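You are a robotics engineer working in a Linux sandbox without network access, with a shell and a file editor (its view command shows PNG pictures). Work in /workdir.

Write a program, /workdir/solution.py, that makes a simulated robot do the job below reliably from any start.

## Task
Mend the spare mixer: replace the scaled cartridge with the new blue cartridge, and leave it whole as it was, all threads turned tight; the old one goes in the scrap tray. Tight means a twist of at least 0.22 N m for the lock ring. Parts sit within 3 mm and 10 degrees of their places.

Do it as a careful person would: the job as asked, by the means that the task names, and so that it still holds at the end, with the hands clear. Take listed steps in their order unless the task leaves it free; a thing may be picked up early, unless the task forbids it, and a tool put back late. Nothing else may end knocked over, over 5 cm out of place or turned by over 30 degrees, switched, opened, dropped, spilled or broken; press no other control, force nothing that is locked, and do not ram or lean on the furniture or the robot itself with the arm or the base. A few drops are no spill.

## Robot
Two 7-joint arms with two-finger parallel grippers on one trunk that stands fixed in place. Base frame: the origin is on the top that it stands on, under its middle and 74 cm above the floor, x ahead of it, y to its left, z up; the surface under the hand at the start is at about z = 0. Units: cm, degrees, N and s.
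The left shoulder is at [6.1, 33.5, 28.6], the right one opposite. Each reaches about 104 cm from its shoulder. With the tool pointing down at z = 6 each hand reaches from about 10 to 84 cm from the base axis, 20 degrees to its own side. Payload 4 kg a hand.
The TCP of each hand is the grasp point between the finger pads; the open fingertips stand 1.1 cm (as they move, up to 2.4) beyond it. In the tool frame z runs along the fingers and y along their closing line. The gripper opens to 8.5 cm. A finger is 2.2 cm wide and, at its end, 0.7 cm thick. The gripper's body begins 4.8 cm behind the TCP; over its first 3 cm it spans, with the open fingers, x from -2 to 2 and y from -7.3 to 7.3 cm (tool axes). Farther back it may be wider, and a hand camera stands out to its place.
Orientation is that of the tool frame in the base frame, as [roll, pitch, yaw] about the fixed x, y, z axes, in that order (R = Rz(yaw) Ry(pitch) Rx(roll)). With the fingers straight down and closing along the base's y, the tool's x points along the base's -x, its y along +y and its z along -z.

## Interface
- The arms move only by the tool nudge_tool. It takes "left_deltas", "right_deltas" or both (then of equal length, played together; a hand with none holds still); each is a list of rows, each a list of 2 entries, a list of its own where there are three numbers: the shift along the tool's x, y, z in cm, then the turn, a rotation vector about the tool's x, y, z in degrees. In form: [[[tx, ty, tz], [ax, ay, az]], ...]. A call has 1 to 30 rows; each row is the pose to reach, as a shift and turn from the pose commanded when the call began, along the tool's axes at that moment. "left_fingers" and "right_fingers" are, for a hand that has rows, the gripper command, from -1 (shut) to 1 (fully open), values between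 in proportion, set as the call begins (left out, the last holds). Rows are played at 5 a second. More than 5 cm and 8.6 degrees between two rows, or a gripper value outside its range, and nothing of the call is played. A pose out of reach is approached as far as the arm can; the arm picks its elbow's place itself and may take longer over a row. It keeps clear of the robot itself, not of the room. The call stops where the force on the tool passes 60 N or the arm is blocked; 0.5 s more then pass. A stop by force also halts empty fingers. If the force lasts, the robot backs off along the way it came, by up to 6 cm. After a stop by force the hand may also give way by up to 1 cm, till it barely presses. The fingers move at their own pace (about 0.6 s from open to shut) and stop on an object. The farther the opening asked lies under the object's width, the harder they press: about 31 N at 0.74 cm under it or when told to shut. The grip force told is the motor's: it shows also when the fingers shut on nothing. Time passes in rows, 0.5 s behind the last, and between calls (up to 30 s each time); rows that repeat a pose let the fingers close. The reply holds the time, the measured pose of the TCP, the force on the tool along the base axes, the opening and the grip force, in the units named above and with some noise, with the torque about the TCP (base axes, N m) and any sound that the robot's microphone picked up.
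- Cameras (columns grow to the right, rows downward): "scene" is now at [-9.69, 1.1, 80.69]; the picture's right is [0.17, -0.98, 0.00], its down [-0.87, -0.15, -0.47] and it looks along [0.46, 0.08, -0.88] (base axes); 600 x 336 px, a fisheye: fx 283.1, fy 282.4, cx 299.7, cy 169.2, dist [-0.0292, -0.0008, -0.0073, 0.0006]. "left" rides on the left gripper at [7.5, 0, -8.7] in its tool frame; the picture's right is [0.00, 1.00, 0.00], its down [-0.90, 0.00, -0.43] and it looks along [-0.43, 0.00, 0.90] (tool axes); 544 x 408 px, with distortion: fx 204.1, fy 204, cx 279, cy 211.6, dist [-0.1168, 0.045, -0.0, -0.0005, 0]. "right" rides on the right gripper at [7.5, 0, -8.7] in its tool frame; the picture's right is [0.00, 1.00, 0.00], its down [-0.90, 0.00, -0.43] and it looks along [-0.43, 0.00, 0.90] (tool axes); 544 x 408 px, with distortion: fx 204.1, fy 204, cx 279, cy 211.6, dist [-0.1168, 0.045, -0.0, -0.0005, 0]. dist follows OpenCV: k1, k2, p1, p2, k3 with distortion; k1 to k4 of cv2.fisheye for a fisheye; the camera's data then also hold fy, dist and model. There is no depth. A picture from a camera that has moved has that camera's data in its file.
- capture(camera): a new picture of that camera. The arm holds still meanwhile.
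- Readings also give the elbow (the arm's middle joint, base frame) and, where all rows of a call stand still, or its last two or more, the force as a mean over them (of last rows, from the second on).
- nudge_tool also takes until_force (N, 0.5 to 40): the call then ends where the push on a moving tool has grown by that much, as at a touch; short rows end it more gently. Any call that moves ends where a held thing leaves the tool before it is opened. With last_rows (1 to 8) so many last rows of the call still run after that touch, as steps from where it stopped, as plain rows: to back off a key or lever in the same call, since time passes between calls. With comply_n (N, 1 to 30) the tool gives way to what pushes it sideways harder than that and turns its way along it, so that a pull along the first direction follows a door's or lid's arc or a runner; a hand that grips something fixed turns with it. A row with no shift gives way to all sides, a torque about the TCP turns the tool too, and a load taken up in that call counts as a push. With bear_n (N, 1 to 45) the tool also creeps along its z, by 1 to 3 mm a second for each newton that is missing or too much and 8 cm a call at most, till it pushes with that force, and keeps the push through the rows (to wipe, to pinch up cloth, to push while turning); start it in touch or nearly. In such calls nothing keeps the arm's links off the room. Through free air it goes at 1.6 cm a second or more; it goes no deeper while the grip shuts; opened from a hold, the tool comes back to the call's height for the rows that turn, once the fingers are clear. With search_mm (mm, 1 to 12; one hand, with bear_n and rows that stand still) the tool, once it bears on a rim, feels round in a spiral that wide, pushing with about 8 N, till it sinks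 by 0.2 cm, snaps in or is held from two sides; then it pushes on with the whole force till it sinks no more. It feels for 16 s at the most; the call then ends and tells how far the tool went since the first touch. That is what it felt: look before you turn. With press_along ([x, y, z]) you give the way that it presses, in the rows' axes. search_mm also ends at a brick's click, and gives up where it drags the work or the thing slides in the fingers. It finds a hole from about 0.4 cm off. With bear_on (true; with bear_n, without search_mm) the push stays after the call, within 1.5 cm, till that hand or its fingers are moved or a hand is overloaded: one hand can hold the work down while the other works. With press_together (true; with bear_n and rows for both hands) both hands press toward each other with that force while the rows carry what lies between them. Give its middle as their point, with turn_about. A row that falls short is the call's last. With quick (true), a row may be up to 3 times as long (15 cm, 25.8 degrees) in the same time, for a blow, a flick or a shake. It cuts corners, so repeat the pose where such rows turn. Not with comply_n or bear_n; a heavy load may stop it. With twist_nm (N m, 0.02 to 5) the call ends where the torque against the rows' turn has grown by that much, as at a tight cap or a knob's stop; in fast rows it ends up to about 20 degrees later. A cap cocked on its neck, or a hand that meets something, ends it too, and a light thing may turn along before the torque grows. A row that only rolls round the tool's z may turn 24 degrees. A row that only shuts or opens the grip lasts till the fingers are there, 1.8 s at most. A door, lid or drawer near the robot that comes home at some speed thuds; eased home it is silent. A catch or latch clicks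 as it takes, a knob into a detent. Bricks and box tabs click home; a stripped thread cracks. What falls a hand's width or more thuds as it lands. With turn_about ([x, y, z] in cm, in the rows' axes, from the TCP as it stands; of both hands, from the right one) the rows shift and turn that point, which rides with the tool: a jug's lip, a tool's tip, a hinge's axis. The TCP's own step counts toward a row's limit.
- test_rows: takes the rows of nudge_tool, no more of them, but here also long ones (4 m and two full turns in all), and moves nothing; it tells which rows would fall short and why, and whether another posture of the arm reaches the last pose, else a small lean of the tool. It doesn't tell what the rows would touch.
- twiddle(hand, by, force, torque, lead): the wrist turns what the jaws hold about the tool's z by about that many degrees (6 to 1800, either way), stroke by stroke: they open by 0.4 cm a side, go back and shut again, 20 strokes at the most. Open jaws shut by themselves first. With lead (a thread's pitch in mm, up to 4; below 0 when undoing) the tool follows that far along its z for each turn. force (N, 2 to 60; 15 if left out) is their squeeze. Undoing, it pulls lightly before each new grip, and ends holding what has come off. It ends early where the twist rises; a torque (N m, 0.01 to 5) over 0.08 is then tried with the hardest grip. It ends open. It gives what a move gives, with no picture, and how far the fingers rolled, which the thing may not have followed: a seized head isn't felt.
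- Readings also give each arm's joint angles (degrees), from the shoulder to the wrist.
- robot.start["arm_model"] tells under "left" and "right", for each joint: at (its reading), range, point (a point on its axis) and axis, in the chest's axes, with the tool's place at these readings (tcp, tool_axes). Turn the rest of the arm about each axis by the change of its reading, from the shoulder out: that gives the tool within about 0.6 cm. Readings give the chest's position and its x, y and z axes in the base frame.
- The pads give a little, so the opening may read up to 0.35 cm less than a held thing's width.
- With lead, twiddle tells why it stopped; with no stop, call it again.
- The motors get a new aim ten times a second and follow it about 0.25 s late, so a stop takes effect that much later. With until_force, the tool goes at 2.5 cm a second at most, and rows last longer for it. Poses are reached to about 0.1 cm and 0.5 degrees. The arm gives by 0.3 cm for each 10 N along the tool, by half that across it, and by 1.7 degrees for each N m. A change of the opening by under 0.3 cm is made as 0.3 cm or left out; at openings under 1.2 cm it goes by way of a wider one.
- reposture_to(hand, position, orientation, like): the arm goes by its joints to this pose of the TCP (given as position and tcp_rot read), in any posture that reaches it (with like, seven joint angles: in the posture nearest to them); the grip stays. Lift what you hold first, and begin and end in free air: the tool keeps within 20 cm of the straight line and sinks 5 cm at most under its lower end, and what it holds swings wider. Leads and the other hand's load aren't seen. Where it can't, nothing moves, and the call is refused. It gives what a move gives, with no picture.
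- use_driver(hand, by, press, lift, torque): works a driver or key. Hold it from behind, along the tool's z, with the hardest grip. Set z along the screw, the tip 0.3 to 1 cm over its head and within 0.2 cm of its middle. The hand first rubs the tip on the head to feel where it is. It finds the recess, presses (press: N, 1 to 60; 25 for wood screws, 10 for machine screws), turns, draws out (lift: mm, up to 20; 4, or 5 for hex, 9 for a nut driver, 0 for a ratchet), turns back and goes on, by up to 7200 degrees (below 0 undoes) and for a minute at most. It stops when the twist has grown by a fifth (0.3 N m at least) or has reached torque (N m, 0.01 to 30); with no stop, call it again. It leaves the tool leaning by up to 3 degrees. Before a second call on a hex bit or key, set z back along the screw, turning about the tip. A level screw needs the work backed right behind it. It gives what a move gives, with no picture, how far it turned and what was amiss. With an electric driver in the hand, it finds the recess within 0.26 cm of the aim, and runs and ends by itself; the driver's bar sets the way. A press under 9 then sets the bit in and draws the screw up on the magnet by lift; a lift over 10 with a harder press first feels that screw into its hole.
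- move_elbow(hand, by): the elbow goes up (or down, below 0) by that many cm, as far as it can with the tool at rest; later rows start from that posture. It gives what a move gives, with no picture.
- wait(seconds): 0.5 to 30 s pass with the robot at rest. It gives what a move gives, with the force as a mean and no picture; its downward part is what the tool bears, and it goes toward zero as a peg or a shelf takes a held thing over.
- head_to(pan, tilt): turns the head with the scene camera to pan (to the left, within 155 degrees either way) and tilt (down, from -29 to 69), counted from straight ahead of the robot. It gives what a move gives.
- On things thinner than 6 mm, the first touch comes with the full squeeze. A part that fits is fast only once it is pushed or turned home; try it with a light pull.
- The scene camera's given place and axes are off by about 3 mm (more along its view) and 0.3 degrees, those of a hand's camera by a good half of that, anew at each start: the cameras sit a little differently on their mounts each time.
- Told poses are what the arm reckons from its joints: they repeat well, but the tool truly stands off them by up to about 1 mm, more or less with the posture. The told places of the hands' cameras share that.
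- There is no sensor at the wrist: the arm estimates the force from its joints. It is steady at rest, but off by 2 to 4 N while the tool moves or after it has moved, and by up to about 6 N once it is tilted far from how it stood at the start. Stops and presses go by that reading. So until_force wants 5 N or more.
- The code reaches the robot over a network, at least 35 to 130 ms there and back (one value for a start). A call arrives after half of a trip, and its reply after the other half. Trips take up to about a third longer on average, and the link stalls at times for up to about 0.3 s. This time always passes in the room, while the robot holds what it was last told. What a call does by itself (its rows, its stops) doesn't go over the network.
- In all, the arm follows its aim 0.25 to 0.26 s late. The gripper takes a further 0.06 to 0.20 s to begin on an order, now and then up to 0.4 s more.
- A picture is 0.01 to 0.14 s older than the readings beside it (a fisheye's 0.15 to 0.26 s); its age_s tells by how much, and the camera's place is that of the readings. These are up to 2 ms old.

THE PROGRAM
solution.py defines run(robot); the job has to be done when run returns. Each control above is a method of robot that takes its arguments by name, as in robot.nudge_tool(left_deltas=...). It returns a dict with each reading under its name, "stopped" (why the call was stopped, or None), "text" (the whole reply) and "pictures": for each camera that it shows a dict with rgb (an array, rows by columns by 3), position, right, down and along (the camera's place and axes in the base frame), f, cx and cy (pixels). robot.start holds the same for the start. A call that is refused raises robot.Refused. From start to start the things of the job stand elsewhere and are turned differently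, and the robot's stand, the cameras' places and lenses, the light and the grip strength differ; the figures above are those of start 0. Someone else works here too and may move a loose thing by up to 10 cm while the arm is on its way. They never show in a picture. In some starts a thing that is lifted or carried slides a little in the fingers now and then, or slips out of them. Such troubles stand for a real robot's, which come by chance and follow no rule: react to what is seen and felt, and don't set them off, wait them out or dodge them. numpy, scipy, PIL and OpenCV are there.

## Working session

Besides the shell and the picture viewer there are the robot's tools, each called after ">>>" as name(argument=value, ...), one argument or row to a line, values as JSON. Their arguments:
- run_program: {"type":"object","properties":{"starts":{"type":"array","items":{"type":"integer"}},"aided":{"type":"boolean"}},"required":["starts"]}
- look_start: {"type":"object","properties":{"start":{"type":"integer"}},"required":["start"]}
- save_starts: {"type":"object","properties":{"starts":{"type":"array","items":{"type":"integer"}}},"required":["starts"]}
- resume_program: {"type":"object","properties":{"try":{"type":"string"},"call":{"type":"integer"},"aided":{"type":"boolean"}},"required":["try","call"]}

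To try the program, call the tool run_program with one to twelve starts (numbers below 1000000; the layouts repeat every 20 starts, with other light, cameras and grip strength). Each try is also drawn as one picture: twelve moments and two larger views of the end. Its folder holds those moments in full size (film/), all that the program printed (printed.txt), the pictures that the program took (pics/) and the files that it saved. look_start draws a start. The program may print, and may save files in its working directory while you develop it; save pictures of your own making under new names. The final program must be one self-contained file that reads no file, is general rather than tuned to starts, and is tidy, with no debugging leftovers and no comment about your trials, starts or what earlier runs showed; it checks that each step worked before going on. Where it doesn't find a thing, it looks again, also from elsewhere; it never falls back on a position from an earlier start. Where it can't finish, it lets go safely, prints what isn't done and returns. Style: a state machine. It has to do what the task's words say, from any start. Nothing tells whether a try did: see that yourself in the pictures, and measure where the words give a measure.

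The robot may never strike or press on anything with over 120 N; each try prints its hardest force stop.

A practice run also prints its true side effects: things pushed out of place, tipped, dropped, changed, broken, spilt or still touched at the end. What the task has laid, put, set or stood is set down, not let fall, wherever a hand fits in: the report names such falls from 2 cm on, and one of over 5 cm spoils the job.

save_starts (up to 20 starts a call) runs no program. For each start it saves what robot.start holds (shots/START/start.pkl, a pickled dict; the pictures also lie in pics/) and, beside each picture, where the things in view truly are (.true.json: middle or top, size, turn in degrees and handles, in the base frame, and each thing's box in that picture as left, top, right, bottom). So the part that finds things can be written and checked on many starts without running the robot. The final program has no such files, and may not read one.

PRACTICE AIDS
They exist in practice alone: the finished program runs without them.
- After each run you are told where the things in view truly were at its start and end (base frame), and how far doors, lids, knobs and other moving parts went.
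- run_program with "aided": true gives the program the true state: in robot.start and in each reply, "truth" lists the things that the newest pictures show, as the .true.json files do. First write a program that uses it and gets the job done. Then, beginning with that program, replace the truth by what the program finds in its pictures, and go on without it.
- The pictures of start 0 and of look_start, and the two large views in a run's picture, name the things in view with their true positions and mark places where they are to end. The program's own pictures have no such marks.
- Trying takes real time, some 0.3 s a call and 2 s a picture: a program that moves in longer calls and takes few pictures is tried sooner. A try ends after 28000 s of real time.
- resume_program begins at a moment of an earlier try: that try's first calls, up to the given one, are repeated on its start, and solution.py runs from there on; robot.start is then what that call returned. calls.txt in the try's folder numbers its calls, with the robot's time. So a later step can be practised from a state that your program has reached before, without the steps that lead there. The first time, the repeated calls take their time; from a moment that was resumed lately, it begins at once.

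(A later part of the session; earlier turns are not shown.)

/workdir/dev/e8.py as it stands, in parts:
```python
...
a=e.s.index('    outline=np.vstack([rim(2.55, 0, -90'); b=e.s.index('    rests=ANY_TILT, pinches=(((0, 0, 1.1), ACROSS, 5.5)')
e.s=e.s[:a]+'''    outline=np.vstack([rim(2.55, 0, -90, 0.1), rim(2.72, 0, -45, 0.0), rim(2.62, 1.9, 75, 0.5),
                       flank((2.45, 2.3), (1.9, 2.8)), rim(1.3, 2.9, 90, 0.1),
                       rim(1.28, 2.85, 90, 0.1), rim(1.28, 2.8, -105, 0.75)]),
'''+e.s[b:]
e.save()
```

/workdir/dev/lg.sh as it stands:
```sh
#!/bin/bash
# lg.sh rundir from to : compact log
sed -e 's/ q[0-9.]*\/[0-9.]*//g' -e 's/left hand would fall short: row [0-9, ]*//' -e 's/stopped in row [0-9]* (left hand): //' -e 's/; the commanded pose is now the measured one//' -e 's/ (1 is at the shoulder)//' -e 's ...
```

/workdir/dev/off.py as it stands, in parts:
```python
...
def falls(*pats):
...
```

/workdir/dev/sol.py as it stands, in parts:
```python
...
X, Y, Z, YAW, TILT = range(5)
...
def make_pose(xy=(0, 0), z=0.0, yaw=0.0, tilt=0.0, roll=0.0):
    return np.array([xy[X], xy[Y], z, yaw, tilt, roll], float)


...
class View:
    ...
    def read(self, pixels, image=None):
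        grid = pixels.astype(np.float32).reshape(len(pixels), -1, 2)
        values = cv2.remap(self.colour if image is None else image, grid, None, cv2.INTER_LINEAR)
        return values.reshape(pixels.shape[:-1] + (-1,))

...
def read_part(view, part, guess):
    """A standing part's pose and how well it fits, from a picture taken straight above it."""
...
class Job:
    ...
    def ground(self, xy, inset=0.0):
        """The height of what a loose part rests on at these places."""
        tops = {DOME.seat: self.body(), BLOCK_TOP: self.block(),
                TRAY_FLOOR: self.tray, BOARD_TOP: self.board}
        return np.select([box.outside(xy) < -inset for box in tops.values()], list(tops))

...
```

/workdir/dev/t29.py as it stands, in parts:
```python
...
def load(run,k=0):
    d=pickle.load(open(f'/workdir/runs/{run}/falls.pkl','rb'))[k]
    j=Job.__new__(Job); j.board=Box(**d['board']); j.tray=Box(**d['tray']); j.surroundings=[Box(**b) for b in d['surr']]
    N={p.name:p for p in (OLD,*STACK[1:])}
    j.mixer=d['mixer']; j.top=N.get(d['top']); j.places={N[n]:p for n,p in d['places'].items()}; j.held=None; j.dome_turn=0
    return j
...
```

>>> run_program(
  starts=[110,118,119,104,102,108],
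  aided=true,
)

```text
start 110: the program ran to its end; ended at 903 s after 637 calls; force stops 0; side effects: none; picture: runs/070_start110/film.png
truly, at the start (base frame, cm): blue cartridge middle [30.0, 28.0, 4.4], turned -21.0 degrees; dome cover middle [30.1, 3.5, 15.3], turned -90.0 degrees; mixer handle middle [30.1, 6.9, 18.5], turned -90.0 degrees; mixer scrap top [34.6, -14.5, 1.4], turned -90.0 degrees; mixer leaflet middle [56.1, -14.1, 13.3], turned -96.0 degrees; scrap tray middle [34.6, -14.5, 2.3], turned -90.0 degrees; spare mixer middle [30.1, 8.4, 8.1], turned -90.0 degrees; mixer parts board middle [28.6, 6.0, 0.5], turned -90.0 degrees
truly, at the end (base frame, cm): blue cartridge middle [30.0, 28.1, 4.4], turned -21.0 degrees; lock ring middle [30.1, 3.5, 14.9], turned -90.0 degrees; dome cover middle [45.5, 7.5, 1.5], turned -146.0 degrees; mixer handle middle [20.7, -11.3, 1.9], turned -40.0 degrees; scaled cartridge middle [30.1, 3.4, 15.2], turned -90.0 degrees; mixer scrap top [34.6, -14.5, 1.4], turned -90.0 degrees; spare mixer middle [30.1, 8.4, 8.1], turned -90.0 degrees; mixer parts board middle [28.6, 6.0, 0.5], turned -90.0 degrees; mixer leaflet middle [56.1, -14.1, 13.3], turned -96.0 degrees; scrap tray middle [34.6, -14.5, 2.3], turned -90.0 degrees
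put_away: the handle has slipped
put_away: the dome cover has slipped
retrieve: the hand falls short
retrieve: the hand cannot get at the dome cover
retrieve: the hand cannot get at the dome cover
retrieve: the hand cannot get at the dome cover
retrieve: the hand cannot get at the dome cover
retrieve: the hand cannot get at the dome cover
retrieve: the hand cannot get at the dome cover
retrieve: the hand cannot get at the dome cover
retrieve: the hand cannot get at the dome cover
retrieve: the hand cannot get at the dome cover
Not done: scaled cartridge, blue cartridge, lock ring, dome cover, handle not in place.

start 118: the program ran to its end; ended at 848 s after 537 calls; force stops 0; side effects: none; picture: runs/070_start118/film.png
truly, at the start (base frame, cm): blue cartridge middle [25.2, 15.7, 4.4], turned -150.0 degrees; dome cover middle [30.1, -6.5, 15.3], turned -90.0 degrees; mixer handle middle [30.1, -3.1, 18.5], turned -90.0 degrees; mixer scrap top [34.6, -24.5, 1.4], turned -90.0 degrees; scrap tray middle [34.6, -24.5, 2.3], turned -90.0 degrees; mixer leaflet middle [55.3, -38.5, 13.3], turned -85.0 degrees; spare mixer middle [30.1, -1.6, 8.1], turned -90.0 degrees; mixer parts board middle [28.6, -4.0, 0.5], turned -90.0 degrees
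truly, at the end (base frame, cm): dome cover middle [30.1, -6.5, 15.3], turned 78.0 degrees; mixer handle middle [30.0, -3.1, 18.5], turned -89.0 degrees; scaled cartridge middle [34.6, -24.7, 4.8], turned -90.0 degrees; mixer scrap top [34.6, -24.5, 1.4], turned -90.0 degrees; spare mixer middle [30.0, -1.7, 8.1], turned -90.0 degrees; mixer parts board middle [28.6, -4.0, 0.5], turned -90.0 degrees; mixer leaflet middle [55.3, -38.5, 13.3], turned -85.0 degrees; scrap tray middle [34.6, -24.5, 2.3], turned -90.0 degrees
put_away: the handle has slipped
put_away: the dome cover has slipped
put_on: the handle has slipped
The mixer is mended.

start 119: the program ran to its end; ended at 897 s after 530 calls; force stops 0; side effects: none; picture: runs/070_start119/film.png
truly, at the start (base frame, cm): blue cartridge middle [37.0, 25.5, 4.4], turned -17.0 degrees; dome cover middle [35.1, -1.5, 15.3], turned -90.0 degrees; mixer handle middle [35.1, 1.9, 18.5], turned -90.0 degrees; mixer scrap top [39.6, -19.5, 1.4], turned -90.0 degrees; tidy tray middle [56.6, -14.0, 78.2], turned -90.0 degrees; tidy parts board middle [59.1, -14.0, 78.7], turned -90.0 degrees; spare mixer middle [35.1, 3.4, 8.1], turned -90.0 degrees; scrap tray middle [39.6, -19.5, 2.3], turned -90.0 degrees; sponge cradle middle [53.1, -34.0, 79.1], turned -95.0 degrees; square flask middle [54.6, 6.0, 83.0], turned -84.0 degrees
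truly, at the end (base frame, cm): dome cover middle [35.1, -1.5, 15.3], turned -102.0 degrees; mixer handle middle [35.0, 1.9, 18.5], turned -89.0 degrees; scaled cartridge middle [39.6, -19.6, 4.8], turned -90.0 degrees; mixer scrap top [39.6, -19.5, 1.4], turned -90.0 degrees; spare mixer middle [35.1, 3.3, 8.1], turned -90.0 degrees; mixer parts board middle [33.6, 1.0, 0.5], turned -90.0 degrees; mixer leaflet middle [61.1, -27.1, 13.3], turned -90.0 degrees; scrap tray middle [39.6, -19.5, 2.3], turned -90.0 degrees
put_away: the handle has slipped
put_away: the dome cover has slipped
put_on: the handle has slipped
The mixer is mended.

start 104: the program ran to its end; ended at 1066 s after 663 calls; force stops 0; side effects: none; picture: runs/070_start104/film.png
truly, at the start (base frame, cm): blue cartridge middle [28.3, 18.4, 4.4], turned 142.0 degrees; dome cover middle [30.1, -6.5, 15.3], turned -90.0 degrees; mixer handle middle [30.1, -3.1, 18.5], turned -90.0 degrees; mixer scrap top [34.6, -24.5, 1.4], turned -90.0 degrees; mixer leaflet middle [56.2, -25.6, 13.3], turned -95.0 degrees; scrap tray middle [34.6, -24.5, 2.3], turned -90.0 degrees; spare mixer middle [30.1, -1.6, 8.1], turned -90.0 degrees; mixer parts board middle [28.6, -4.0, 0.5], turned -90.0 degrees
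truly, at the end (base frame, cm): dome cover middle [30.0, -6.5, 15.3], turned -111.0 degrees; mixer handle middle [30.1, -3.1, 18.5], turned -90.0 degrees; scaled cartridge middle [34.7, -24.7, 4.8], turned -90.0 degrees; mixer scrap top [34.6, -24.5, 1.4], turned -90.0 degrees; spare mixer middle [30.0, -1.7, 8.1], turned -90.0 degrees; mixer parts board middle [28.6, -4.0, 0.5], turned -90.0 degrees; scrap tray middle [34.6, -24.5, 2.3], turned -90.0 degrees; mixer leaflet middle [56.2, -25.6, 13.3], turned -95.0 degrees
put_away: the handle has slipped
put_away: the dome cover has slipped
put_on: the handle has slipped
The mixer is mended.

start 102: the program ran to its end; ended at 942 s after 555 calls; force stops 0; side effects: none; picture: runs/070_start102/film.png
truly, at the start (base frame, cm): blue cartridge middle [33.8, 27.4, 4.4], turned 116.0 degrees; dome cover middle [35.1, 3.5, 15.3], turned -90.0 degrees; mixer handle middle [35.1, 6.9, 18.5], turned -90.0 degrees; mixer scrap top [39.6, -14.5, 1.4], turned -90.0 degrees; spare mixer middle [35.1, 8.4, 8.1], turned -90.0 degrees; scrap tray middle [39.6, -14.5, 2.3], turned -90.0 degrees; mixer parts board middle [33.6, 6.0, 0.5], turned -90.0 degrees; tidy tray middle [56.6, -9.0, 78.2], turned -90.0 degrees; mixer leaflet middle [62.1, -25.9, 13.3], turned -88.0 degrees; tidy parts board middle [59.1, -9.0, 78.7], turned -90.0 degrees
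truly, at the end (base frame, cm): dome cover middle [35.0, 3.5, 15.3], turned 108.0 degrees; mixer handle middle [35.0, 6.9, 18.5], turned -90.0 degrees; scaled cartridge middle [39.6, -14.6, 4.8], turned -90.0 degrees; mixer scrap top [39.6, -14.5, 1.4], turned -90.0 degrees; spare mixer middle [35.0, 8.3, 8.1], turned -90.0 degrees; mixer parts board middle [33.6, 6.0, 0.5], turned -90.0 degrees; mixer leaflet middle [62.1, -25.9, 13.3], turned -88.0 degrees; scrap tray middle [39.6, -14.5, 2.3], turned -90.0 degrees
put_away: the handle has slipped
put_away: the dome cover has slipped
put_on: the handle has slipped
The mixer is mended.

start 108: the program ran to its end; ended at 1235 s after 713 calls; force stops 0; side effects: none; picture: runs/070_start108/film.png
truly, at the start (base frame, cm): blue cartridge middle [27.1, 34.0, 4.4], turned 1.0 degrees; dome cover middle [30.1, 8.5, 15.3], turned -90.0 degrees; mixer handle middle [30.1, 11.9, 18.5], turned -90.0 degrees; mixer scrap top [34.6, -9.5, 1.4], turned -90.0 degrees; spare mixer middle [30.1, 13.4, 8.1], turned -90.0 degrees; scrap tray middle [34.6, -9.5, 2.3], turned -90.0 degrees; mixer leaflet middle [54.9, -13.5, 13.3], turned -90.0 degrees; mixer parts board middle [28.6, 11.0, 0.5], turned -90.0 degrees
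truly, at the end (base frame, cm): dome cover middle [30.1, 8.5, 15.3], turned -37.0 degrees; mixer handle middle [30.1, 11.9, 18.5], turned -91.0 degrees; scaled cartridge middle [34.8, -9.6, 4.8], turned -91.0 degrees; mixer scrap top [34.6, -9.5, 1.4], turned -90.0 degrees; spare mixer middle [30.1, 13.3, 8.1], turned -90.0 degrees; mixer parts board middle [28.6, 11.0, 0.5], turned -90.0 degrees; mixer leaflet middle [54.9, -13.5, 13.3], turned -90.0 degrees; scrap tray middle [34.6, -9.5, 2.3], turned -90.0 degrees
put_away: the handle has slipped
put_away: the dome cover has slipped
put_on: the handle has slipped
The mixer is mended.
```

```bash
cd /workdir; cp dev/sol.py solution.py; dev/lg.sh 070_start110 1 400 230 | grep -v "^ roll" | sed -n '/INJECT dome/,$p' | head -60; grep -h "SIDE STEP" runs/070*/log.txt; python3 - <<'E'
import pickle,numpy as np,cv2
D=pickle.load(open('/workdir/runs/070_start110/data.pkl','rb')); F=pickle.load(open('/workdir/runs/070_start110/falls.pkl','rb'))
f=[x for x in F if x['part']=='dome cover'][-1]
ims=[cv2.resize(x['pic']['rgb'][:300],None,fx=1,fy=1) for x in D[f['idx']-1:f['idx']+f['n']]]
while len(ims)%3: ims.append(0*ims[0])
cv2.imwrite('/tmp/a.png',np.vstack([np.hstack(ims[i:i+3]) for i in range(0,len(ims),3)])[...,::-1])
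print(f['surr'][3])
E
```

```text
 INJECT dome cover [ 5.46 2.44 23.79]
 heard 339.0 thud
 !! INHAND 339.0 dome cover [ 5.93 -4.23 20.42] tilt 154 [42.9, 5.9, 2.2] op 6.51
 ## put_away: the dome cover has slipped
RECOVER call 201 t 340.8 lock ring
INSPECT call 205 t 346.6 lock ring
 look_into_mixer [30.12 3.51 0. 88.82 0. 0. ] lock ring err [ 0.02 -0.02] -1.2 tilt 0
RETRIEVE call 208 t 349.4 lock ring
 unreachable (row 3: joint 4 at its end; short by 9.1 cm and 0.0 degrees; another posture of the arm re
    (+66)
 ## retrieve: the hand falls short
RECOVER call 314 t 401.6 lock ring
INSPECT call 318 t 407.0 lock ring
 straighten [-86.7, -12.4, -123.2, 97.3, -10.6, 76.1, 175.5] -> [43.9, 7.1, -6.7, 98.5, 0.6, 74.3, 9.4] 10.6 []
 look_into_mixer [30.13 3.53 0. 89.26 0. 0. ] lock ring err [0.03 0. ] -0.7 tilt 0
RETRIEVE call 324 t 422.7 lock ring
 fallen dome cover [ 43.57 5.89 3.52 -40.61 18.81 164.6 ] 0.312 3.2
 search dome cover [ 43.57 5.89 3.52 -40.61 18.81 164.6 ] TRUE [[42.9, 5.9, 2.2], -141.0, 152]
 stands_ready False
 !! MOVED 487.3 dome cover [42.9, 5.9, 2.2] -141.0 -> [43.9, 5.9, 2.1] -144.0 168
 touch 6.48 lowest 2.94
 !! MOVED 496.8 dome cover [43.9, 5.9, 2.1] -144.0 -> [45.5, 7.5, 1.5] -146.0 180
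 drag dome cover [ 41.4 15.31 7.91 120.1 -0.2 0. ] believed [ 43.57 14.89 3.52 -40.61 18.81 164.6 ] TRUE [[45.5, 7.5, 1.5], -146.0, 180]
INSPECT call 380 t 501.1 lock ring
 look_into_mixer [30.15 3.56 0. 88.98 0. 0. ] lock ring err [0.05 0.03] -1.0 tilt 0
RETRIEVE call 384 t 505.0 lock ring
 fallen dome cover [ 45.55 7.53 2.91 281.71 -0.5 179.94] 0.256 3.3
 search dome cover [ 45.55 7.53 2.91 281.71 -0.5 179.94] TRUE [[45.5, 7.5, 1.5], -146.0, 180]
 stands_ready False
 ## retrieve: the hand cannot get at the dome cover
RECOVER call 413 t 541.0 lock ring
INSPECT call 417 t 551.7 lock ring
 look_into_mixer [30.13 3.55 0. 90.29 0. 0. ] lock ring err [0.03 0.02] 0.3 tilt 0
RETRIEVE call 420 t 554.7 lock ring
 fallen dome cover [ 45.49 7.51 2.81 146.07 0.46 179.31] 0.235 3.3
 search dome cover [ 45.49 7.51 2.81 146.07 0.46 179.31] TRUE [[45.5, 7.5, 1.5], -146.0, 180]
 stands_ready False
 ## retrieve: the hand cannot get at the dome cover
RECOVER call 440 t 582.3 lock ring
INSPECT call 444 t 593.0 lock ring
 look_into_mixer [30.14 3.55 0. 90.23 0. 0. ] lock ring err [0.04 0.02] 0.2 tilt 0
RETRIEVE call 447 t 597.6 lock ring
 fallen dome cover [ 45.53 7.57 2.85 -33.19 -0.34 -179.68] 0.251 3.4
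 search dome cover [ 45.53 7.57 2.85 -33.19 -0.34 -179.68] TRUE [[45.5, 7.5, 1.5], -146.0, 180]
 stands_ready False
 ## retrieve: the hand cannot get at the dome cover
RECOVER call 467 t 626.0 lock ring
INSPECT call 471 t 636.7 lock ring
 look_into_mixer [30.16 3.54 0. 89.48 0. 0. ] lock ring err [0.06 0.01] -0.5 tilt 0
RETRIEVE call 474 t 640.5 lock ring
 fallen dome cover [ 45.35 7.54 2.81 257.71 1.92 -177.27] 0.218 3.3
 search dome cover [ 45.35 7.54 2.81 257.71 1.92 -177.27] TRUE [[45.5, 7.5, 1.5], -146.0, 180]
 stands_ready False
 ## retrieve: the hand cannot get at the dome cover
RECOVER call 494 t 669.4 lock ring
INSPECT call 498 t 680.2 lock ring
 look_into_mixer [30.16 3.54 0. 89.74 0. 0. ] lock ring err [0.06 0.01] -0.3 tilt 0
RETRIEVE call 501 t 684.8 lock ring
 straighten [3.0, 14.0, -58.4, 97.2, 12.5, 75.7, 26.3] -> [43.0, 7.3, -8.1, 98.2, 1.0, 74.7, 9.1] 4.0 []
 fallen dome cover [ 45.48 7.6 2.93 252.42 0.66 -178.42] 0.261 3.4
{'pose': array([ 53.57513774, -31.37944693,   3.        ,  90.        ,
         0.        ,   0.        ]), 'half': (40, 10), 'rounding': 0.0, 'depth': 3}
```

View /tmp/a.png

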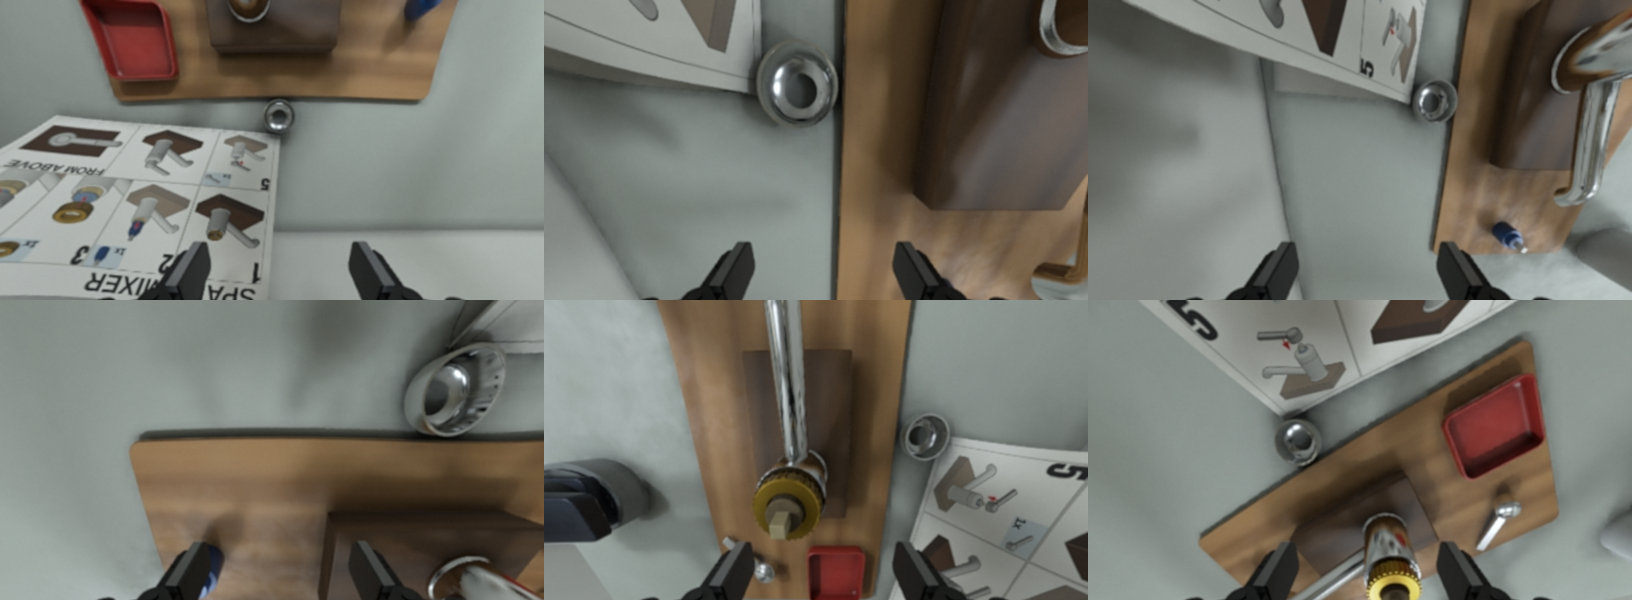

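```bash
cd /workdir; cp dev/sol.py solution.py; cp dev/sol.py dev/sol_v9.py; python3 -m pyflakes solution.py 2>&1 | head; diff dev/sol_v8.py dev/sol.py
```

```text
python3.13: No module named pyflakes
300,301c300,304
< TRUNK = Box(make_pose(z=13), rounding=5.0, depth=13)
< TOO_NEAR = Box(make_pose((6.1, 33.5)), rounding=27.0)   # round the shoulder the arm is cramped
---
> SHOULDER = np.array([6.1, 33.5])
> FEET = [Box(make_pose(xy, 13), rounding=5.0, depth=13)  # of the robot's trunk and its two arms
>         for xy in ((0, 0), SHOULDER, SHOULDER * (1, -1))]
> TOO_NEAR = Box(make_pose(SHOULDER), rounding=27.0)      # round the shoulder the arm is cramped
> UNWINDING = SHOULDER + (23, -23)        # with the hand here, the upper arm is free to spin
577d579
<     level = make_pose(pose, pose[Z])
579c581
<     warmth = view.colour_at(place(level, rims))[..., WARMTH]
---
>     warmth = view.colour_at(pose[:3] + rims)[..., WARMTH]
591c593
<     level = view.fit(HANDLE.edges[:2], make_pose(guess, *guess[2:4]), reach=1.2, turn=8)[0]
---
>     level = view.fit(HANDLE.edges[:2], guess, reach=1.2, turn=8)[0]
1098c1100
<         """Boxes round the mixer's metal, the parts on it and off it, and the robot's own trunk."""
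---
>         """Boxes round the mixer's metal, the parts on it and off it, and the robot's own feet."""
1101c1103
<         boxes = [self.body(), Box(spout, (7, 0), 1.2, depth=5.0), neck, TRUNK]
---
>         boxes = [self.body(), Box(spout, (7, 0), 1.2, depth=5.0), neck, *FEET]
1196a1199
>         mask &= ~view.covered(FEET, 2.5)
1210c1213
<             pose, quality = read_part(view, part, at_height(guess, self.ground(guess)))
---
>             pose, quality = read_part(view, part, make_pose(guess, self.ground(guess), guess[YAW]))
1284a1288,1299
>     def rise(self):
>         """Bring the empty hand upright and high, by a step aside if the robot is in its way."""
>         self.arm.follow([upright_over(self.arm.pose)])
>         for step in arc(5, 0, count=8):
>             if self.arm.pose[Z] > PASSING_HEIGHT - 1:
>                 return
>             aside = self.arm.pose + make_pose(step)
>             way = [aside, upright_over(aside)]
>             room = clearance(way, hand_balls(self.arm.opening), self.obstacles())
>             if room > 0 and self.arm.can_follow(way):
>                 self.arm.follow(way)
> 
1288,1290c1303,1307
<             self.arm.follow([upright_over(self.arm.pose)])
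<         if self.arm.is_cramped():
<             over = make_pose(self.board.pose, SAFE_HEIGHT, self.arm.pose[YAW])
---
>             self.rise()
>         for spot in (self.board.pose, UNWINDING):
>             if not self.arm.is_cramped():
>                 return
>             over = make_pose(spot, SAFE_HEIGHT, self.arm.pose[YAW])
1383c1400
<         self.arm.follow([upright_over(self.arm.pose)])
---
>         self.rise()
1466c1483,1485
<             return clearance(np.linspace(pose + pull / 4, pose + pull, 4), balls, solid) > -0.5
---
>             way = np.linspace(pose + pull / 4, pose + pull, 4)
>             return all(clearance(way, balls, [box]) > min(clearance([pose], balls, [box]), 0) - 0.5
>                        for box in solid)
1546a1566,1567
>         if not stopped and abs(end - self.arm.pose[YAW]) >= 20:
>             raise Trouble("the wrist falls short")
```

>>> run_program(
  starts=[3316,3317,3318,3319,3320,3321,3322,3323,3324,3325,3326,3327],
)

```text
start 3316: the program ran to its end; ended at 509 s after 311 calls; force stops 0; side effects: none; picture: runs/071_start3316/film.png
truly, at the start (base frame, cm): blue cartridge middle [35.3, 21.1, 4.4], turned -25.0 degrees; dome cover middle [35.1, -6.5, 15.3], turned -90.0 degrees; mixer handle middle [35.1, -3.1, 18.5], turned -90.0 degrees; mixer scrap top [39.6, -24.5, 1.4], turned -90.0 degrees; scrap tray middle [39.6, -24.5, 2.3], turned -90.0 degrees; spare mixer middle [35.1, -1.6, 8.1], turned -90.0 degrees; mixer leaflet middle [61.9, -24.2, 13.3], turned -90.0 degrees; mixer parts board middle [33.6, -4.0, 0.5], turned -90.0 degrees
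truly, at the end (base frame, cm): dome cover middle [35.1, -6.6, 15.3], turned -89.0 degrees; mixer handle middle [35.1, -3.2, 18.5], turned -90.0 degrees; scaled cartridge middle [39.6, -24.9, 4.8], turned -91.0 degrees; mixer scrap top [39.6, -24.5, 1.4], turned -90.0 degrees; spare mixer middle [35.1, -1.7, 8.1], turned -90.0 degrees; mixer parts board middle [33.6, -4.0, 0.5], turned -90.0 degrees; scrap tray middle [39.6, -24.5, 2.3], turned -90.0 degrees; mixer leaflet middle [61.9, -24.2, 13.3], turned -90.0 degrees
The mixer is mended.

start 3317: the program ran to its end; ended at 641 s after 405 calls; force stops 0; side effects: none; picture: runs/071_start3317/film.png
truly, at the start (base frame, cm): blue cartridge middle [28.3, 23.0, 4.4], turned -158.0 degrees; dome cover middle [30.1, -6.5, 15.3], turned -90.0 degrees; mixer handle middle [30.1, -3.1, 18.5], turned -90.0 degrees; mixer scrap top [34.6, -24.5, 1.4], turned -90.0 degrees; spare mixer middle [30.1, -1.6, 8.1], turned -90.0 degrees; tidy tray middle [51.6, -19.0, 78.2], turned -90.0 degrees; tidy parts board middle [54.1, -19.0, 78.7], turned -90.0 degrees; mixer parts board middle [28.6, -4.0, 0.5], turned -90.0 degrees; sponge cradle middle [48.1, -39.0, 79.1], turned -95.0 degrees; mixer leaflet middle [55.1, -24.5, 13.3], turned -89.0 degrees; scrap tray middle [34.6, -24.5, 2.3], turned -90.0 degrees
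truly, at the end (base frame, cm): dome cover middle [30.2, -6.5, 15.3], turned -90.0 degrees; mixer handle middle [30.2, -3.1, 18.5], turned -91.0 degrees; scaled cartridge middle [34.8, -24.7, 4.8], turned -90.0 degrees; mixer scrap top [34.6, -24.5, 1.4], turned -90.0 degrees; spare mixer middle [30.1, -1.7, 8.1], turned -90.0 degrees; mixer parts board middle [28.6, -4.0, 0.5], turned -90.0 degrees; scrap tray middle [34.6, -24.5, 2.3], turned -90.0 degrees; mixer leaflet middle [55.1, -24.5, 13.3], turned -89.0 degrees
put_on: the fingers hold 2.5 cm, not 0.9
put_on: the lock ring has slipped
The mixer is mended.

start 3318: the program ran to its end; ended at 556 s after 346 calls; force stops 0; side effects: none; picture: runs/071_start3318/film.png
truly, at the start (base frame, cm): blue cartridge middle [25.2, 15.7, 4.4], turned -150.0 degrees; dome cover middle [30.1, -6.5, 15.3], turned -90.0 degrees; mixer handle middle [30.1, -3.1, 18.5], turned -90.0 degrees; mixer scrap top [34.6, -24.5, 1.4], turned -90.0 degrees; spare mixer middle [30.1, -1.6, 8.1], turned -90.0 degrees; tidy tray middle [51.6, -19.0, 78.2], turned -90.0 degrees; tidy parts board middle [54.1, -19.0, 78.7], turned -90.0 degrees; scrap tray middle [34.6, -24.5, 2.3], turned -90.0 degrees; mixer parts board middle [28.6, -4.0, 0.5], turned -90.0 degrees; sponge cradle middle [48.1, -39.0, 79.1], turned -95.0 degrees
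truly, at the end (base frame, cm): dome cover middle [30.1, -6.5, 15.3], turned -84.0 degrees; mixer handle middle [30.0, -3.1, 18.5], turned -88.0 degrees; scaled cartridge middle [34.6, -24.8, 4.8], turned -90.0 degrees; mixer scrap top [34.6, -24.5, 1.4], turned -90.0 degrees; spare mixer middle [30.1, -1.7, 8.1], turned -90.0 degrees; mixer parts board middle [28.6, -4.0, 0.5], turned -90.0 degrees; mixer leaflet middle [55.3, -38.6, 13.3], turned -85.0 degrees; scrap tray middle [34.6, -24.5, 2.3], turned -90.0 degrees
put_on: the handle has slipped
The mixer is mended.

start 3319: the program ran to its end; ended at 510 s after 296 calls; force stops 0; side effects: none; picture: runs/071_start3319/film.png
truly, at the start (base frame, cm): blue cartridge middle [37.0, 25.5, 4.4], turned -17.0 degrees; dome cover middle [35.1, -1.5, 15.3], turned -90.0 degrees; mixer handle middle [35.1, 1.9, 18.5], turned -90.0 degrees; mixer scrap top [39.6, -19.5, 1.4], turned -90.0 degrees; tidy tray middle [56.6, -14.0, 78.2], turned -90.0 degrees; spare mixer middle [35.1, 3.4, 8.1], turned -90.0 degrees; tidy parts board middle [59.1, -14.0, 78.7], turned -90.0 degrees; sponge cradle middle [53.1, -34.0, 79.1], turned -95.0 degrees; mixer parts board middle [33.6, 1.0, 0.5], turned -90.0 degrees; scrap tray middle [39.6, -19.5, 2.3], turned -90.0 degrees
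truly, at the end (base frame, cm): dome cover middle [35.1, -1.6, 15.3], turned -90.0 degrees; mixer handle middle [35.1, 1.8, 18.5], turned -90.0 degrees; scaled cartridge middle [39.8, -19.6, 4.8], turned -90.0 degrees; mixer scrap top [39.6, -19.5, 1.4], turned -90.0 degrees; spare mixer middle [35.1, 3.3, 8.1], turned -90.0 degrees; mixer parts board middle [33.6, 1.0, 0.5], turned -90.0 degrees; mixer leaflet middle [61.1, -27.1, 13.3], turned -90.0 degrees; scrap tray middle [39.6, -19.5, 2.3], turned -90.0 degrees
The mixer is mended.

start 3320: the program ran to its end; ended at 522 s after 290 calls; force stops 0; side effects: none; picture: runs/071_start3320/film.png
truly, at the start (base frame, cm): blue cartridge middle [33.1, 24.2, 4.4], turned 158.0 degrees; dome cover middle [30.1, -1.5, 15.3], turned -90.0 degrees; mixer handle middle [30.1, 1.9, 18.5], turned -90.0 degrees; mixer scrap top [34.6, -19.5, 1.4], turned -90.0 degrees; mixer leaflet middle [54.4, -22.8, 13.3], turned -90.0 degrees; scrap tray middle [34.6, -19.5, 2.3], turned -90.0 degrees; spare mixer middle [30.1, 3.4, 8.1], turned -90.0 degrees; tidy tray middle [51.6, -14.0, 78.2], turned -90.0 degrees; tidy parts board middle [54.1, -14.0, 78.7], turned -90.0 degrees; mixer parts board middle [28.6, 1.0, 0.5], turned -90.0 degrees; sponge cradle middle [48.1, -34.0, 79.1], turned -95.0 degrees
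truly, at the end (base frame, cm): dome cover middle [30.1, -1.6, 15.3], turned -91.0 degrees; mixer handle middle [30.2, 1.8, 18.5], turned -90.0 degrees; scaled cartridge middle [34.7, -19.8, 4.8], turned -91.0 degrees; mixer scrap top [34.6, -19.5, 1.4], turned -90.0 degrees; spare mixer middle [30.1, 3.3, 8.1], turned -90.0 degrees; mixer parts board middle [28.6, 1.0, 0.5], turned -90.0 degrees; mixer leaflet middle [54.4, -22.8, 13.3], turned -90.0 degrees; scrap tray middle [34.6, -19.5, 2.3], turned -90.0 degrees
The mixer is mended.

start 3321: the program ran to its end; ended at 518 s after 304 calls; force stops 0; side effects: none; picture: runs/071_start3321/film.png
truly, at the start (base frame, cm): blue cartridge middle [34.6, 26.5, 4.4], turned -15.0 degrees; dome cover middle [35.1, -1.5, 15.3], turned -90.0 degrees; mixer handle middle [35.1, 1.9, 18.5], turned -90.0 degrees; mixer scrap top [39.6, -19.5, 1.4], turned -90.0 degrees; spare mixer middle [35.1, 3.4, 8.1], turned -90.0 degrees; scrap tray middle [39.6, -19.5, 2.3], turned -90.0 degrees; mixer parts board middle [33.6, 1.0, 0.5], turned -90.0 degrees; mixer leaflet middle [62.1, -22.8, 13.3], turned -93.0 degrees; tidy tray middle [56.6, -14.0, 78.2], turned -90.0 degrees
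truly, at the end (base frame, cm): dome cover middle [35.1, -1.5, 15.3], turned -90.0 degrees; mixer handle middle [35.0, 1.9, 18.5], turned -89.0 degrees; scaled cartridge middle [39.6, -19.6, 4.8], turned -90.0 degrees; mixer scrap top [39.6, -19.5, 1.4], turned -90.0 degrees; spare mixer middle [35.0, 3.3, 8.1], turned -89.0 degrees; mixer parts board middle [33.6, 1.0, 0.5], turned -90.0 degrees; scrap tray middle [39.6, -19.5, 2.3], turned -90.0 degrees; mixer leaflet middle [62.1, -22.8, 13.3], turned -93.0 degrees
The mixer is mended.

start 3322: the program ran to its end; ended at 517 s after 287 calls; force stops 0; side effects: none; picture: runs/071_start3322/film.png
truly, at the start (base frame, cm): blue cartridge middle [33.8, 27.4, 4.4], turned 116.0 degrees; dome cover middle [35.1, 3.5, 15.3], turned -90.0 degrees; mixer handle middle [35.1, 6.9, 18.5], turned -90.0 degrees; mixer scrap top [39.6, -14.5, 1.4], turned -90.0 degrees; spare mixer middle [35.1, 8.4, 8.1], turned -90.0 degrees; mixer parts board middle [33.6, 6.0, 0.5], turned -90.0 degrees; tidy parts board middle [59.1, -9.0, 78.7], turned -90.0 degrees; scrap tray middle [39.6, -14.5, 2.3], turned -90.0 degrees
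truly, at the end (base frame, cm): dome cover middle [35.0, 3.5, 15.3], turned -90.0 degrees; mixer handle middle [35.0, 6.9, 18.5], turned -91.0 degrees; scaled cartridge middle [39.6, -14.7, 4.8], turned -90.0 degrees; mixer scrap top [39.6, -14.5, 1.4], turned -90.0 degrees; spare mixer middle [35.0, 8.4, 8.1], turned -90.0 degrees; mixer parts board middle [33.6, 6.0, 0.5], turned -90.0 degrees; mixer leaflet middle [62.1, -25.9, 13.3], turned -88.0 degrees; scrap tray middle [39.6, -14.5, 2.3], turned -90.0 degrees
The mixer is mended.

start 3323: the program ran to its end; ended at 511 s after 291 calls; force stops 0; side effects: none; picture: runs/071_start3323/film.png
truly, at the start (base frame, cm): blue cartridge middle [34.8, 23.9, 4.4], turned 114.0 degrees; dome cover middle [35.1, -1.5, 15.3], turned -90.0 degrees; mixer handle middle [35.1, 1.9, 18.5], turned -90.0 degrees; mixer scrap top [39.6, -19.5, 1.4], turned -90.0 degrees; spare mixer middle [35.1, 3.4, 8.1], turned -90.0 degrees; scrap tray middle [39.6, -19.5, 2.3], turned -90.0 degrees; tidy tray middle [56.6, -14.0, 78.2], turned -90.0 degrees; mixer parts board middle [33.6, 1.0, 0.5], turned -90.0 degrees; mixer leaflet middle [61.1, -18.0, 13.3], turned -90.0 degrees; tidy parts board middle [59.1, -14.0, 78.7], turned -90.0 degrees
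truly, at the end (base frame, cm): dome cover middle [35.1, -1.5, 15.3], turned -90.0 degrees; mixer handle middle [35.2, 1.9, 18.5], turned -91.0 degrees; scaled cartridge middle [39.8, -19.8, 4.8], turned -90.0 degrees; mixer scrap top [39.6, -19.5, 1.4], turned -90.0 degrees; spare mixer middle [35.2, 3.3, 8.1], turned -90.0 degrees; mixer parts board middle [33.6, 1.0, 0.5], turned -90.0 degrees; scrap tray middle [39.6, -19.5, 2.3], turned -90.0 degrees; mixer leaflet middle [61.1, -18.0, 13.3], turned -90.0 degrees
The mixer is mended.

start 3324: the program ran to its end; ended at 610 s after 384 calls; force stops 0; side effects: none; picture: runs/071_start3324/film.png
truly, at the start (base frame, cm): blue cartridge middle [28.3, 18.4, 4.4], turned 142.0 degrees; dome cover middle [30.1, -6.5, 15.3], turned -90.0 degrees; mixer handle middle [30.1, -3.1, 18.5], turned -90.0 degrees; mixer scrap top [34.6, -24.5, 1.4], turned -90.0 degrees; spare mixer middle [30.1, -1.6, 8.1], turned -90.0 degrees; mixer leaflet middle [56.2, -25.6, 13.3], turned -95.0 degrees; scrap tray middle [34.6, -24.5, 2.3], turned -90.0 degrees; mixer parts board middle [28.6, -4.0, 0.5], turned -90.0 degrees; sponge cradle middle [48.1, -39.0, 79.1], turned -95.0 degrees; tidy tray middle [51.6, -19.0, 78.2], turned -90.0 degrees; tidy parts board middle [54.1, -19.0, 78.7], turned -90.0 degrees
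truly, at the end (base frame, cm): dome cover middle [30.1, -6.6, 15.3], turned -94.0 degrees; mixer handle middle [30.0, -3.2, 18.5], turned -89.0 degrees; scaled cartridge middle [34.8, -24.6, 4.8], turned -90.0 degrees; mixer scrap top [34.6, -24.5, 1.4], turned -90.0 degrees; spare mixer middle [30.1, -1.7, 8.1], turned -90.0 degrees; mixer parts board middle [28.6, -4.0, 0.5], turned -90.0 degrees; scrap tray middle [34.6, -24.5, 2.3], turned -90.0 degrees; mixer leaflet middle [56.2, -25.6, 13.3], turned -95.0 degrees
put_away: the lock ring has slipped
put_away: the scaled cartridge has slipped
The mixer is mended.

start 3325: the program ran to its end; ended at 583 s after 337 calls; force stops 0; side effects: none; picture: runs/071_start3325/film.png
truly, at the start (base frame, cm): blue cartridge middle [36.4, 20.8, 4.4], turned -119.0 degrees; dome cover middle [35.1, -6.5, 15.3], turned -90.0 degrees; mixer handle middle [35.1, -3.1, 18.5], turned -90.0 degrees; mixer scrap top [39.6, -24.5, 1.4], turned -90.0 degrees; spare mixer middle [35.1, -1.6, 8.1], turned -90.0 degrees; mixer parts board middle [33.6, -4.0, 0.5], turned -90.0 degrees; scrap tray middle [39.6, -24.5, 2.3], turned -90.0 degrees; mixer leaflet middle [61.0, -27.2, 13.3], turned -95.0 degrees; tidy tray middle [56.6, -19.0, 78.2], turned -90.0 degrees
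truly, at the end (base frame, cm): dome cover middle [35.1, -6.5, 15.3], turned -91.0 degrees; mixer handle middle [35.1, -3.1, 18.5], turned -90.0 degrees; scaled cartridge middle [39.8, -24.8, 4.8], turned -90.0 degrees; mixer scrap top [39.6, -24.5, 1.4], turned -90.0 degrees; spare mixer middle [35.1, -1.7, 8.1], turned -90.0 degrees; mixer parts board middle [33.6, -4.0, 0.5], turned -90.0 degrees; scrap tray middle [39.6, -24.5, 2.3], turned -90.0 degrees; mixer leaflet middle [61.0, -27.2, 13.3], turned -95.0 degrees
put_on: the blue cartridge has slipped
The mixer is mended.

start 3326: the program ran to its end; ended at 513 s after 297 calls; force stops 0; side effects: none; picture: runs/071_start3326/film.png
truly, at the start (base frame, cm): blue cartridge middle [28.0, 23.4, 4.4], turned 165.0 degrees; dome cover middle [30.1, -1.5, 15.3], turned -90.0 degrees; mixer handle middle [30.1, 1.9, 18.5], turned -90.0 degrees; mixer scrap top [34.6, -19.5, 1.4], turned -90.0 degrees; spare mixer middle [30.1, 3.4, 8.1], turned -90.0 degrees; tidy tray middle [51.6, -14.0, 78.2], turned -90.0 degrees; tidy parts board middle [54.1, -14.0, 78.7], turned -90.0 degrees; mixer parts board middle [28.6, 1.0, 0.5], turned -90.0 degrees; sponge cradle middle [48.1, -34.0, 79.1], turned -95.0 degrees; scrap tray middle [34.6, -19.5, 2.3], turned -90.0 degrees; brush dish middle [57.1, -35.5, 78.3], turned -90.0 degrees
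truly, at the end (base frame, cm): dome cover middle [30.1, -1.5, 15.3], turned -89.0 degrees; mixer handle middle [30.1, 1.9, 18.5], turned -90.0 degrees; scaled cartridge middle [34.5, -19.7, 4.8], turned -91.0 degrees; mixer scrap top [34.6, -19.5, 1.4], turned -90.0 degrees; spare mixer middle [30.1, 3.3, 8.1], turned -90.0 degrees; mixer parts board middle [28.6, 1.0, 0.5], turned -90.0 degrees; mixer leaflet middle [55.7, -32.7, 13.3], turned -87.0 degrees; scrap tray middle [34.6, -19.5, 2.3], turned -90.0 degrees
The mixer is mended.

start 3327: the program ran to its end; ended at 575 s after 347 calls; force stops 0; side effects: none; picture: runs/071_start3327/film.png
truly, at the start (base frame, cm): blue cartridge middle [34.6, 20.3, 4.4], turned 50.0 degrees; dome cover middle [35.1, -6.5, 15.3], turned -90.0 degrees; mixer handle middle [35.1, -3.1, 18.5], turned -90.0 degrees; mixer scrap top [39.6, -24.5, 1.4], turned -90.0 degrees; spare mixer middle [35.1, -1.6, 8.1], turned -90.0 degrees; mixer parts board middle [33.6, -4.0, 0.5], turned -90.0 degrees; scrap tray middle [39.6, -24.5, 2.3], turned -90.0 degrees; tidy tray middle [56.6, -19.0, 78.2], turned -90.0 degrees; tidy parts board middle [59.1, -19.0, 78.7], turned -90.0 degrees
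truly, at the end (base frame, cm): dome cover middle [35.1, -6.5, 15.3], turned -84.0 degrees; mixer handle middle [35.1, -3.2, 18.5], turned -90.0 degrees; scaled cartridge middle [39.8, -24.7, 4.8], turned -90.0 degrees; mixer scrap top [39.6, -24.5, 1.4], turned -90.0 degrees; spare mixer middle [35.1, -1.7, 8.1], turned -90.0 degrees; mixer parts board middle [33.6, -4.0, 0.5], turned -90.0 degrees; mixer leaflet middle [59.8, -28.9, 13.3], turned -89.0 degrees; scrap tray middle [39.6, -24.5, 2.3], turned -90.0 degrees
put_on: the handle has slipped
The mixer is mended.
```

View /workdir/runs/071_start3317/film.png

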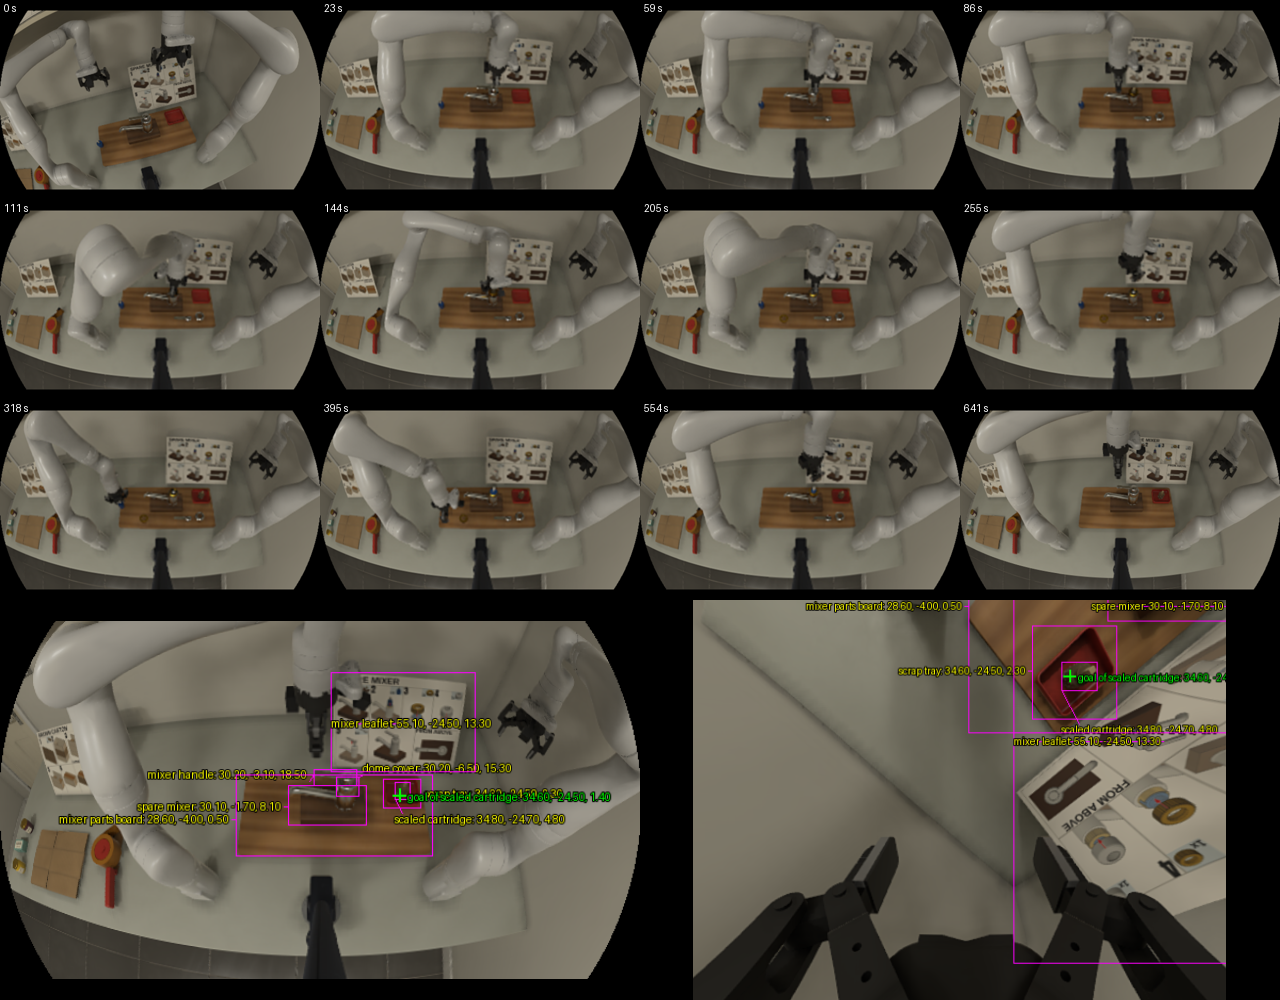

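```bash
cd /workdir; ls runs/071_start3317 runs/071_start3317/pics | head -80 | tr '\n' ' '; echo; grep -n capture runs/071_start3317/calls.txt | head -40 | tr '\n' ';'
```

```text
runs/071_start3317: calls.txt film film.png pics printed.txt solution.py  runs/071_start3317/pics: 000_left.json 000_left.png 000_right.json 000_right.png 000_scene.json 000_scene.png 002_scene.json 002_scene.png 008_left.json 008_left.png 011_left.json 011_left.png 015_left.json 015_left.png 018_left.json 018_left.png 021_left.json 021_left.png 046_left.json 046_left.png 070_left.json 070_left.png 130_left.json 130_left.png 133_left.json 133_left.png 154_left.json 154_left.png 157_left.json 157_left.png 161_left.json 161_left.png 164_left.json 164_left.png 167_left.json 167_left.png 171_left.json 171_left.png 184_left.json 184_left.png 187_left.json 187_left.png 190_left.json 190_left.png 195_left.json 195_left.png 201_left.json 201_left.png 207_left.json 207_left.png 212_left.json 212_left.png 217_left.json 217_left.png 221_left.json 221_left.png 224_left.json 224_left.png 227_left.json 227_left.png 231_left.json 231_left.png 244_left.json 244_left.png 257_left.json 257_left.png 260_left.json 260_left.png 263_left.json 263_left.png 269_left.json 
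2:2 1.3 s capture;7:7 7.9 s capture;10:10 10.1 s capture;13:13 16.1 s capture;16:16 17.6 s capture;19:19 20.9 s capture;38:38 52.6 s capture;57:57 86.3 s capture;105:105 188.2 s capture;108:108 190.7 s capture;126:126 224.4 s capture;129:129 227.0 s capture;132:132 229.5 s capture;135:135 233.2 s capture;138:138 235.2 s capture;142:142 240.3 s capture;153:153 257.4 s capture;156:156 261.3 s capture;159:159 266.1 s capture;163:163 269.0 s capture;169:169 274.6 s capture;174:174 285.1 s capture;179:179 294.8 s capture;183:183 303.9 s capture;187:187 307.5 s capture;190:190 311.1 s capture;193:193 315.0 s capture;196:196 319.0 s capture;208:208 343.7 s capture;220:220 364.8 s capture;223:223 367.7 s capture;226:226 369.6 s capture;231:231 375.4 s capture;240:240 386.4 s capture;243:243 390.4 s capture;246:246 395.2 s capture;250:250 398.1 s capture;258:258 403.9 s capture;261:261 407.9 s capture;265:265 413.9 s capture;
```

```bash
cd /workdir; python3 - <<'E'
import cv2,numpy as np,json
ims=[]
for n in (8,164,167,171,190,224,227,231):
    im=cv2.imread(f'runs/071_start3317/pics/{n:03d}_left.png')[:300]; j=json.load(open(f'runs/071_start3317/pics/{n:03d}_left.json'))
    print(n,j['position']); cv2.putText(im,str(n),(5,20),0,0.7,(0,255,255),2); ims.append(cv2.resize(im,(408,225)))
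cv2.imwrite('/tmp/a.png',np.vstack([np.hstack(ims[i:i+4]) for i in range(0,len(ims),4)]))
E
```

```text
8 [27.14, -4.41, 40.08]
164 [28.72, 23.63, 21.37]
167 [31.11, 15.85, 21.18]
171 [31.04, 15.87, 16.08]
190 [28.39, 23.12, 19.6]
224 [28.55, 23.0, 22.17]
227 [35.29, 25.76, 22.24]
231 [35.39, 25.75, 17.13]
```

View /tmp/a.png

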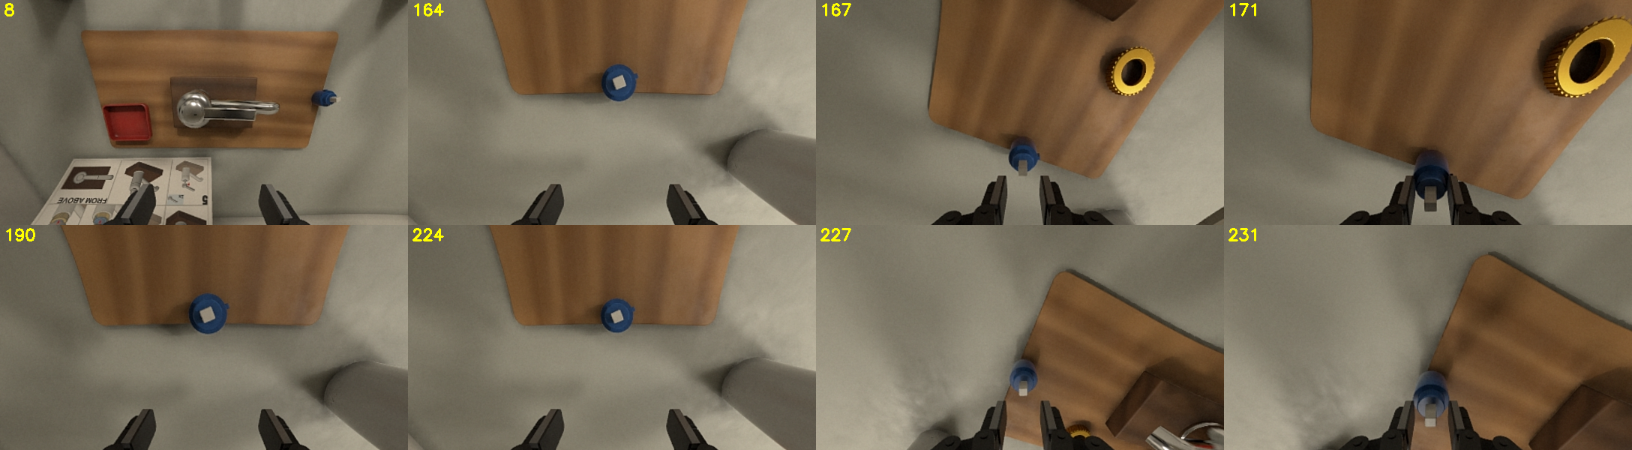

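```bash
cd /workdir; python3 - <<'E'
p='dev/sol.py'; s=open(p).read()
old='''            pose, quality = read_part(view, part, make_pose(guess, self.ground(guess), guess[YAW]))
'''
new='''            level = self.ground(guess, inset=-1.1)      # what overhangs an edge stands on top of it
            pose, quality = read_part(view, part, make_pose(guess, level, guess[YAW]))
'''
assert s.count(old)==1; s=s.replace(old,new)
open(p,'w').write(s)
E
awk 'length>100' dev/sol.py; cp dev/sol.py solution.py; cp dev/sol.py dev/sol_v10.py
```

```text
(no output)
```

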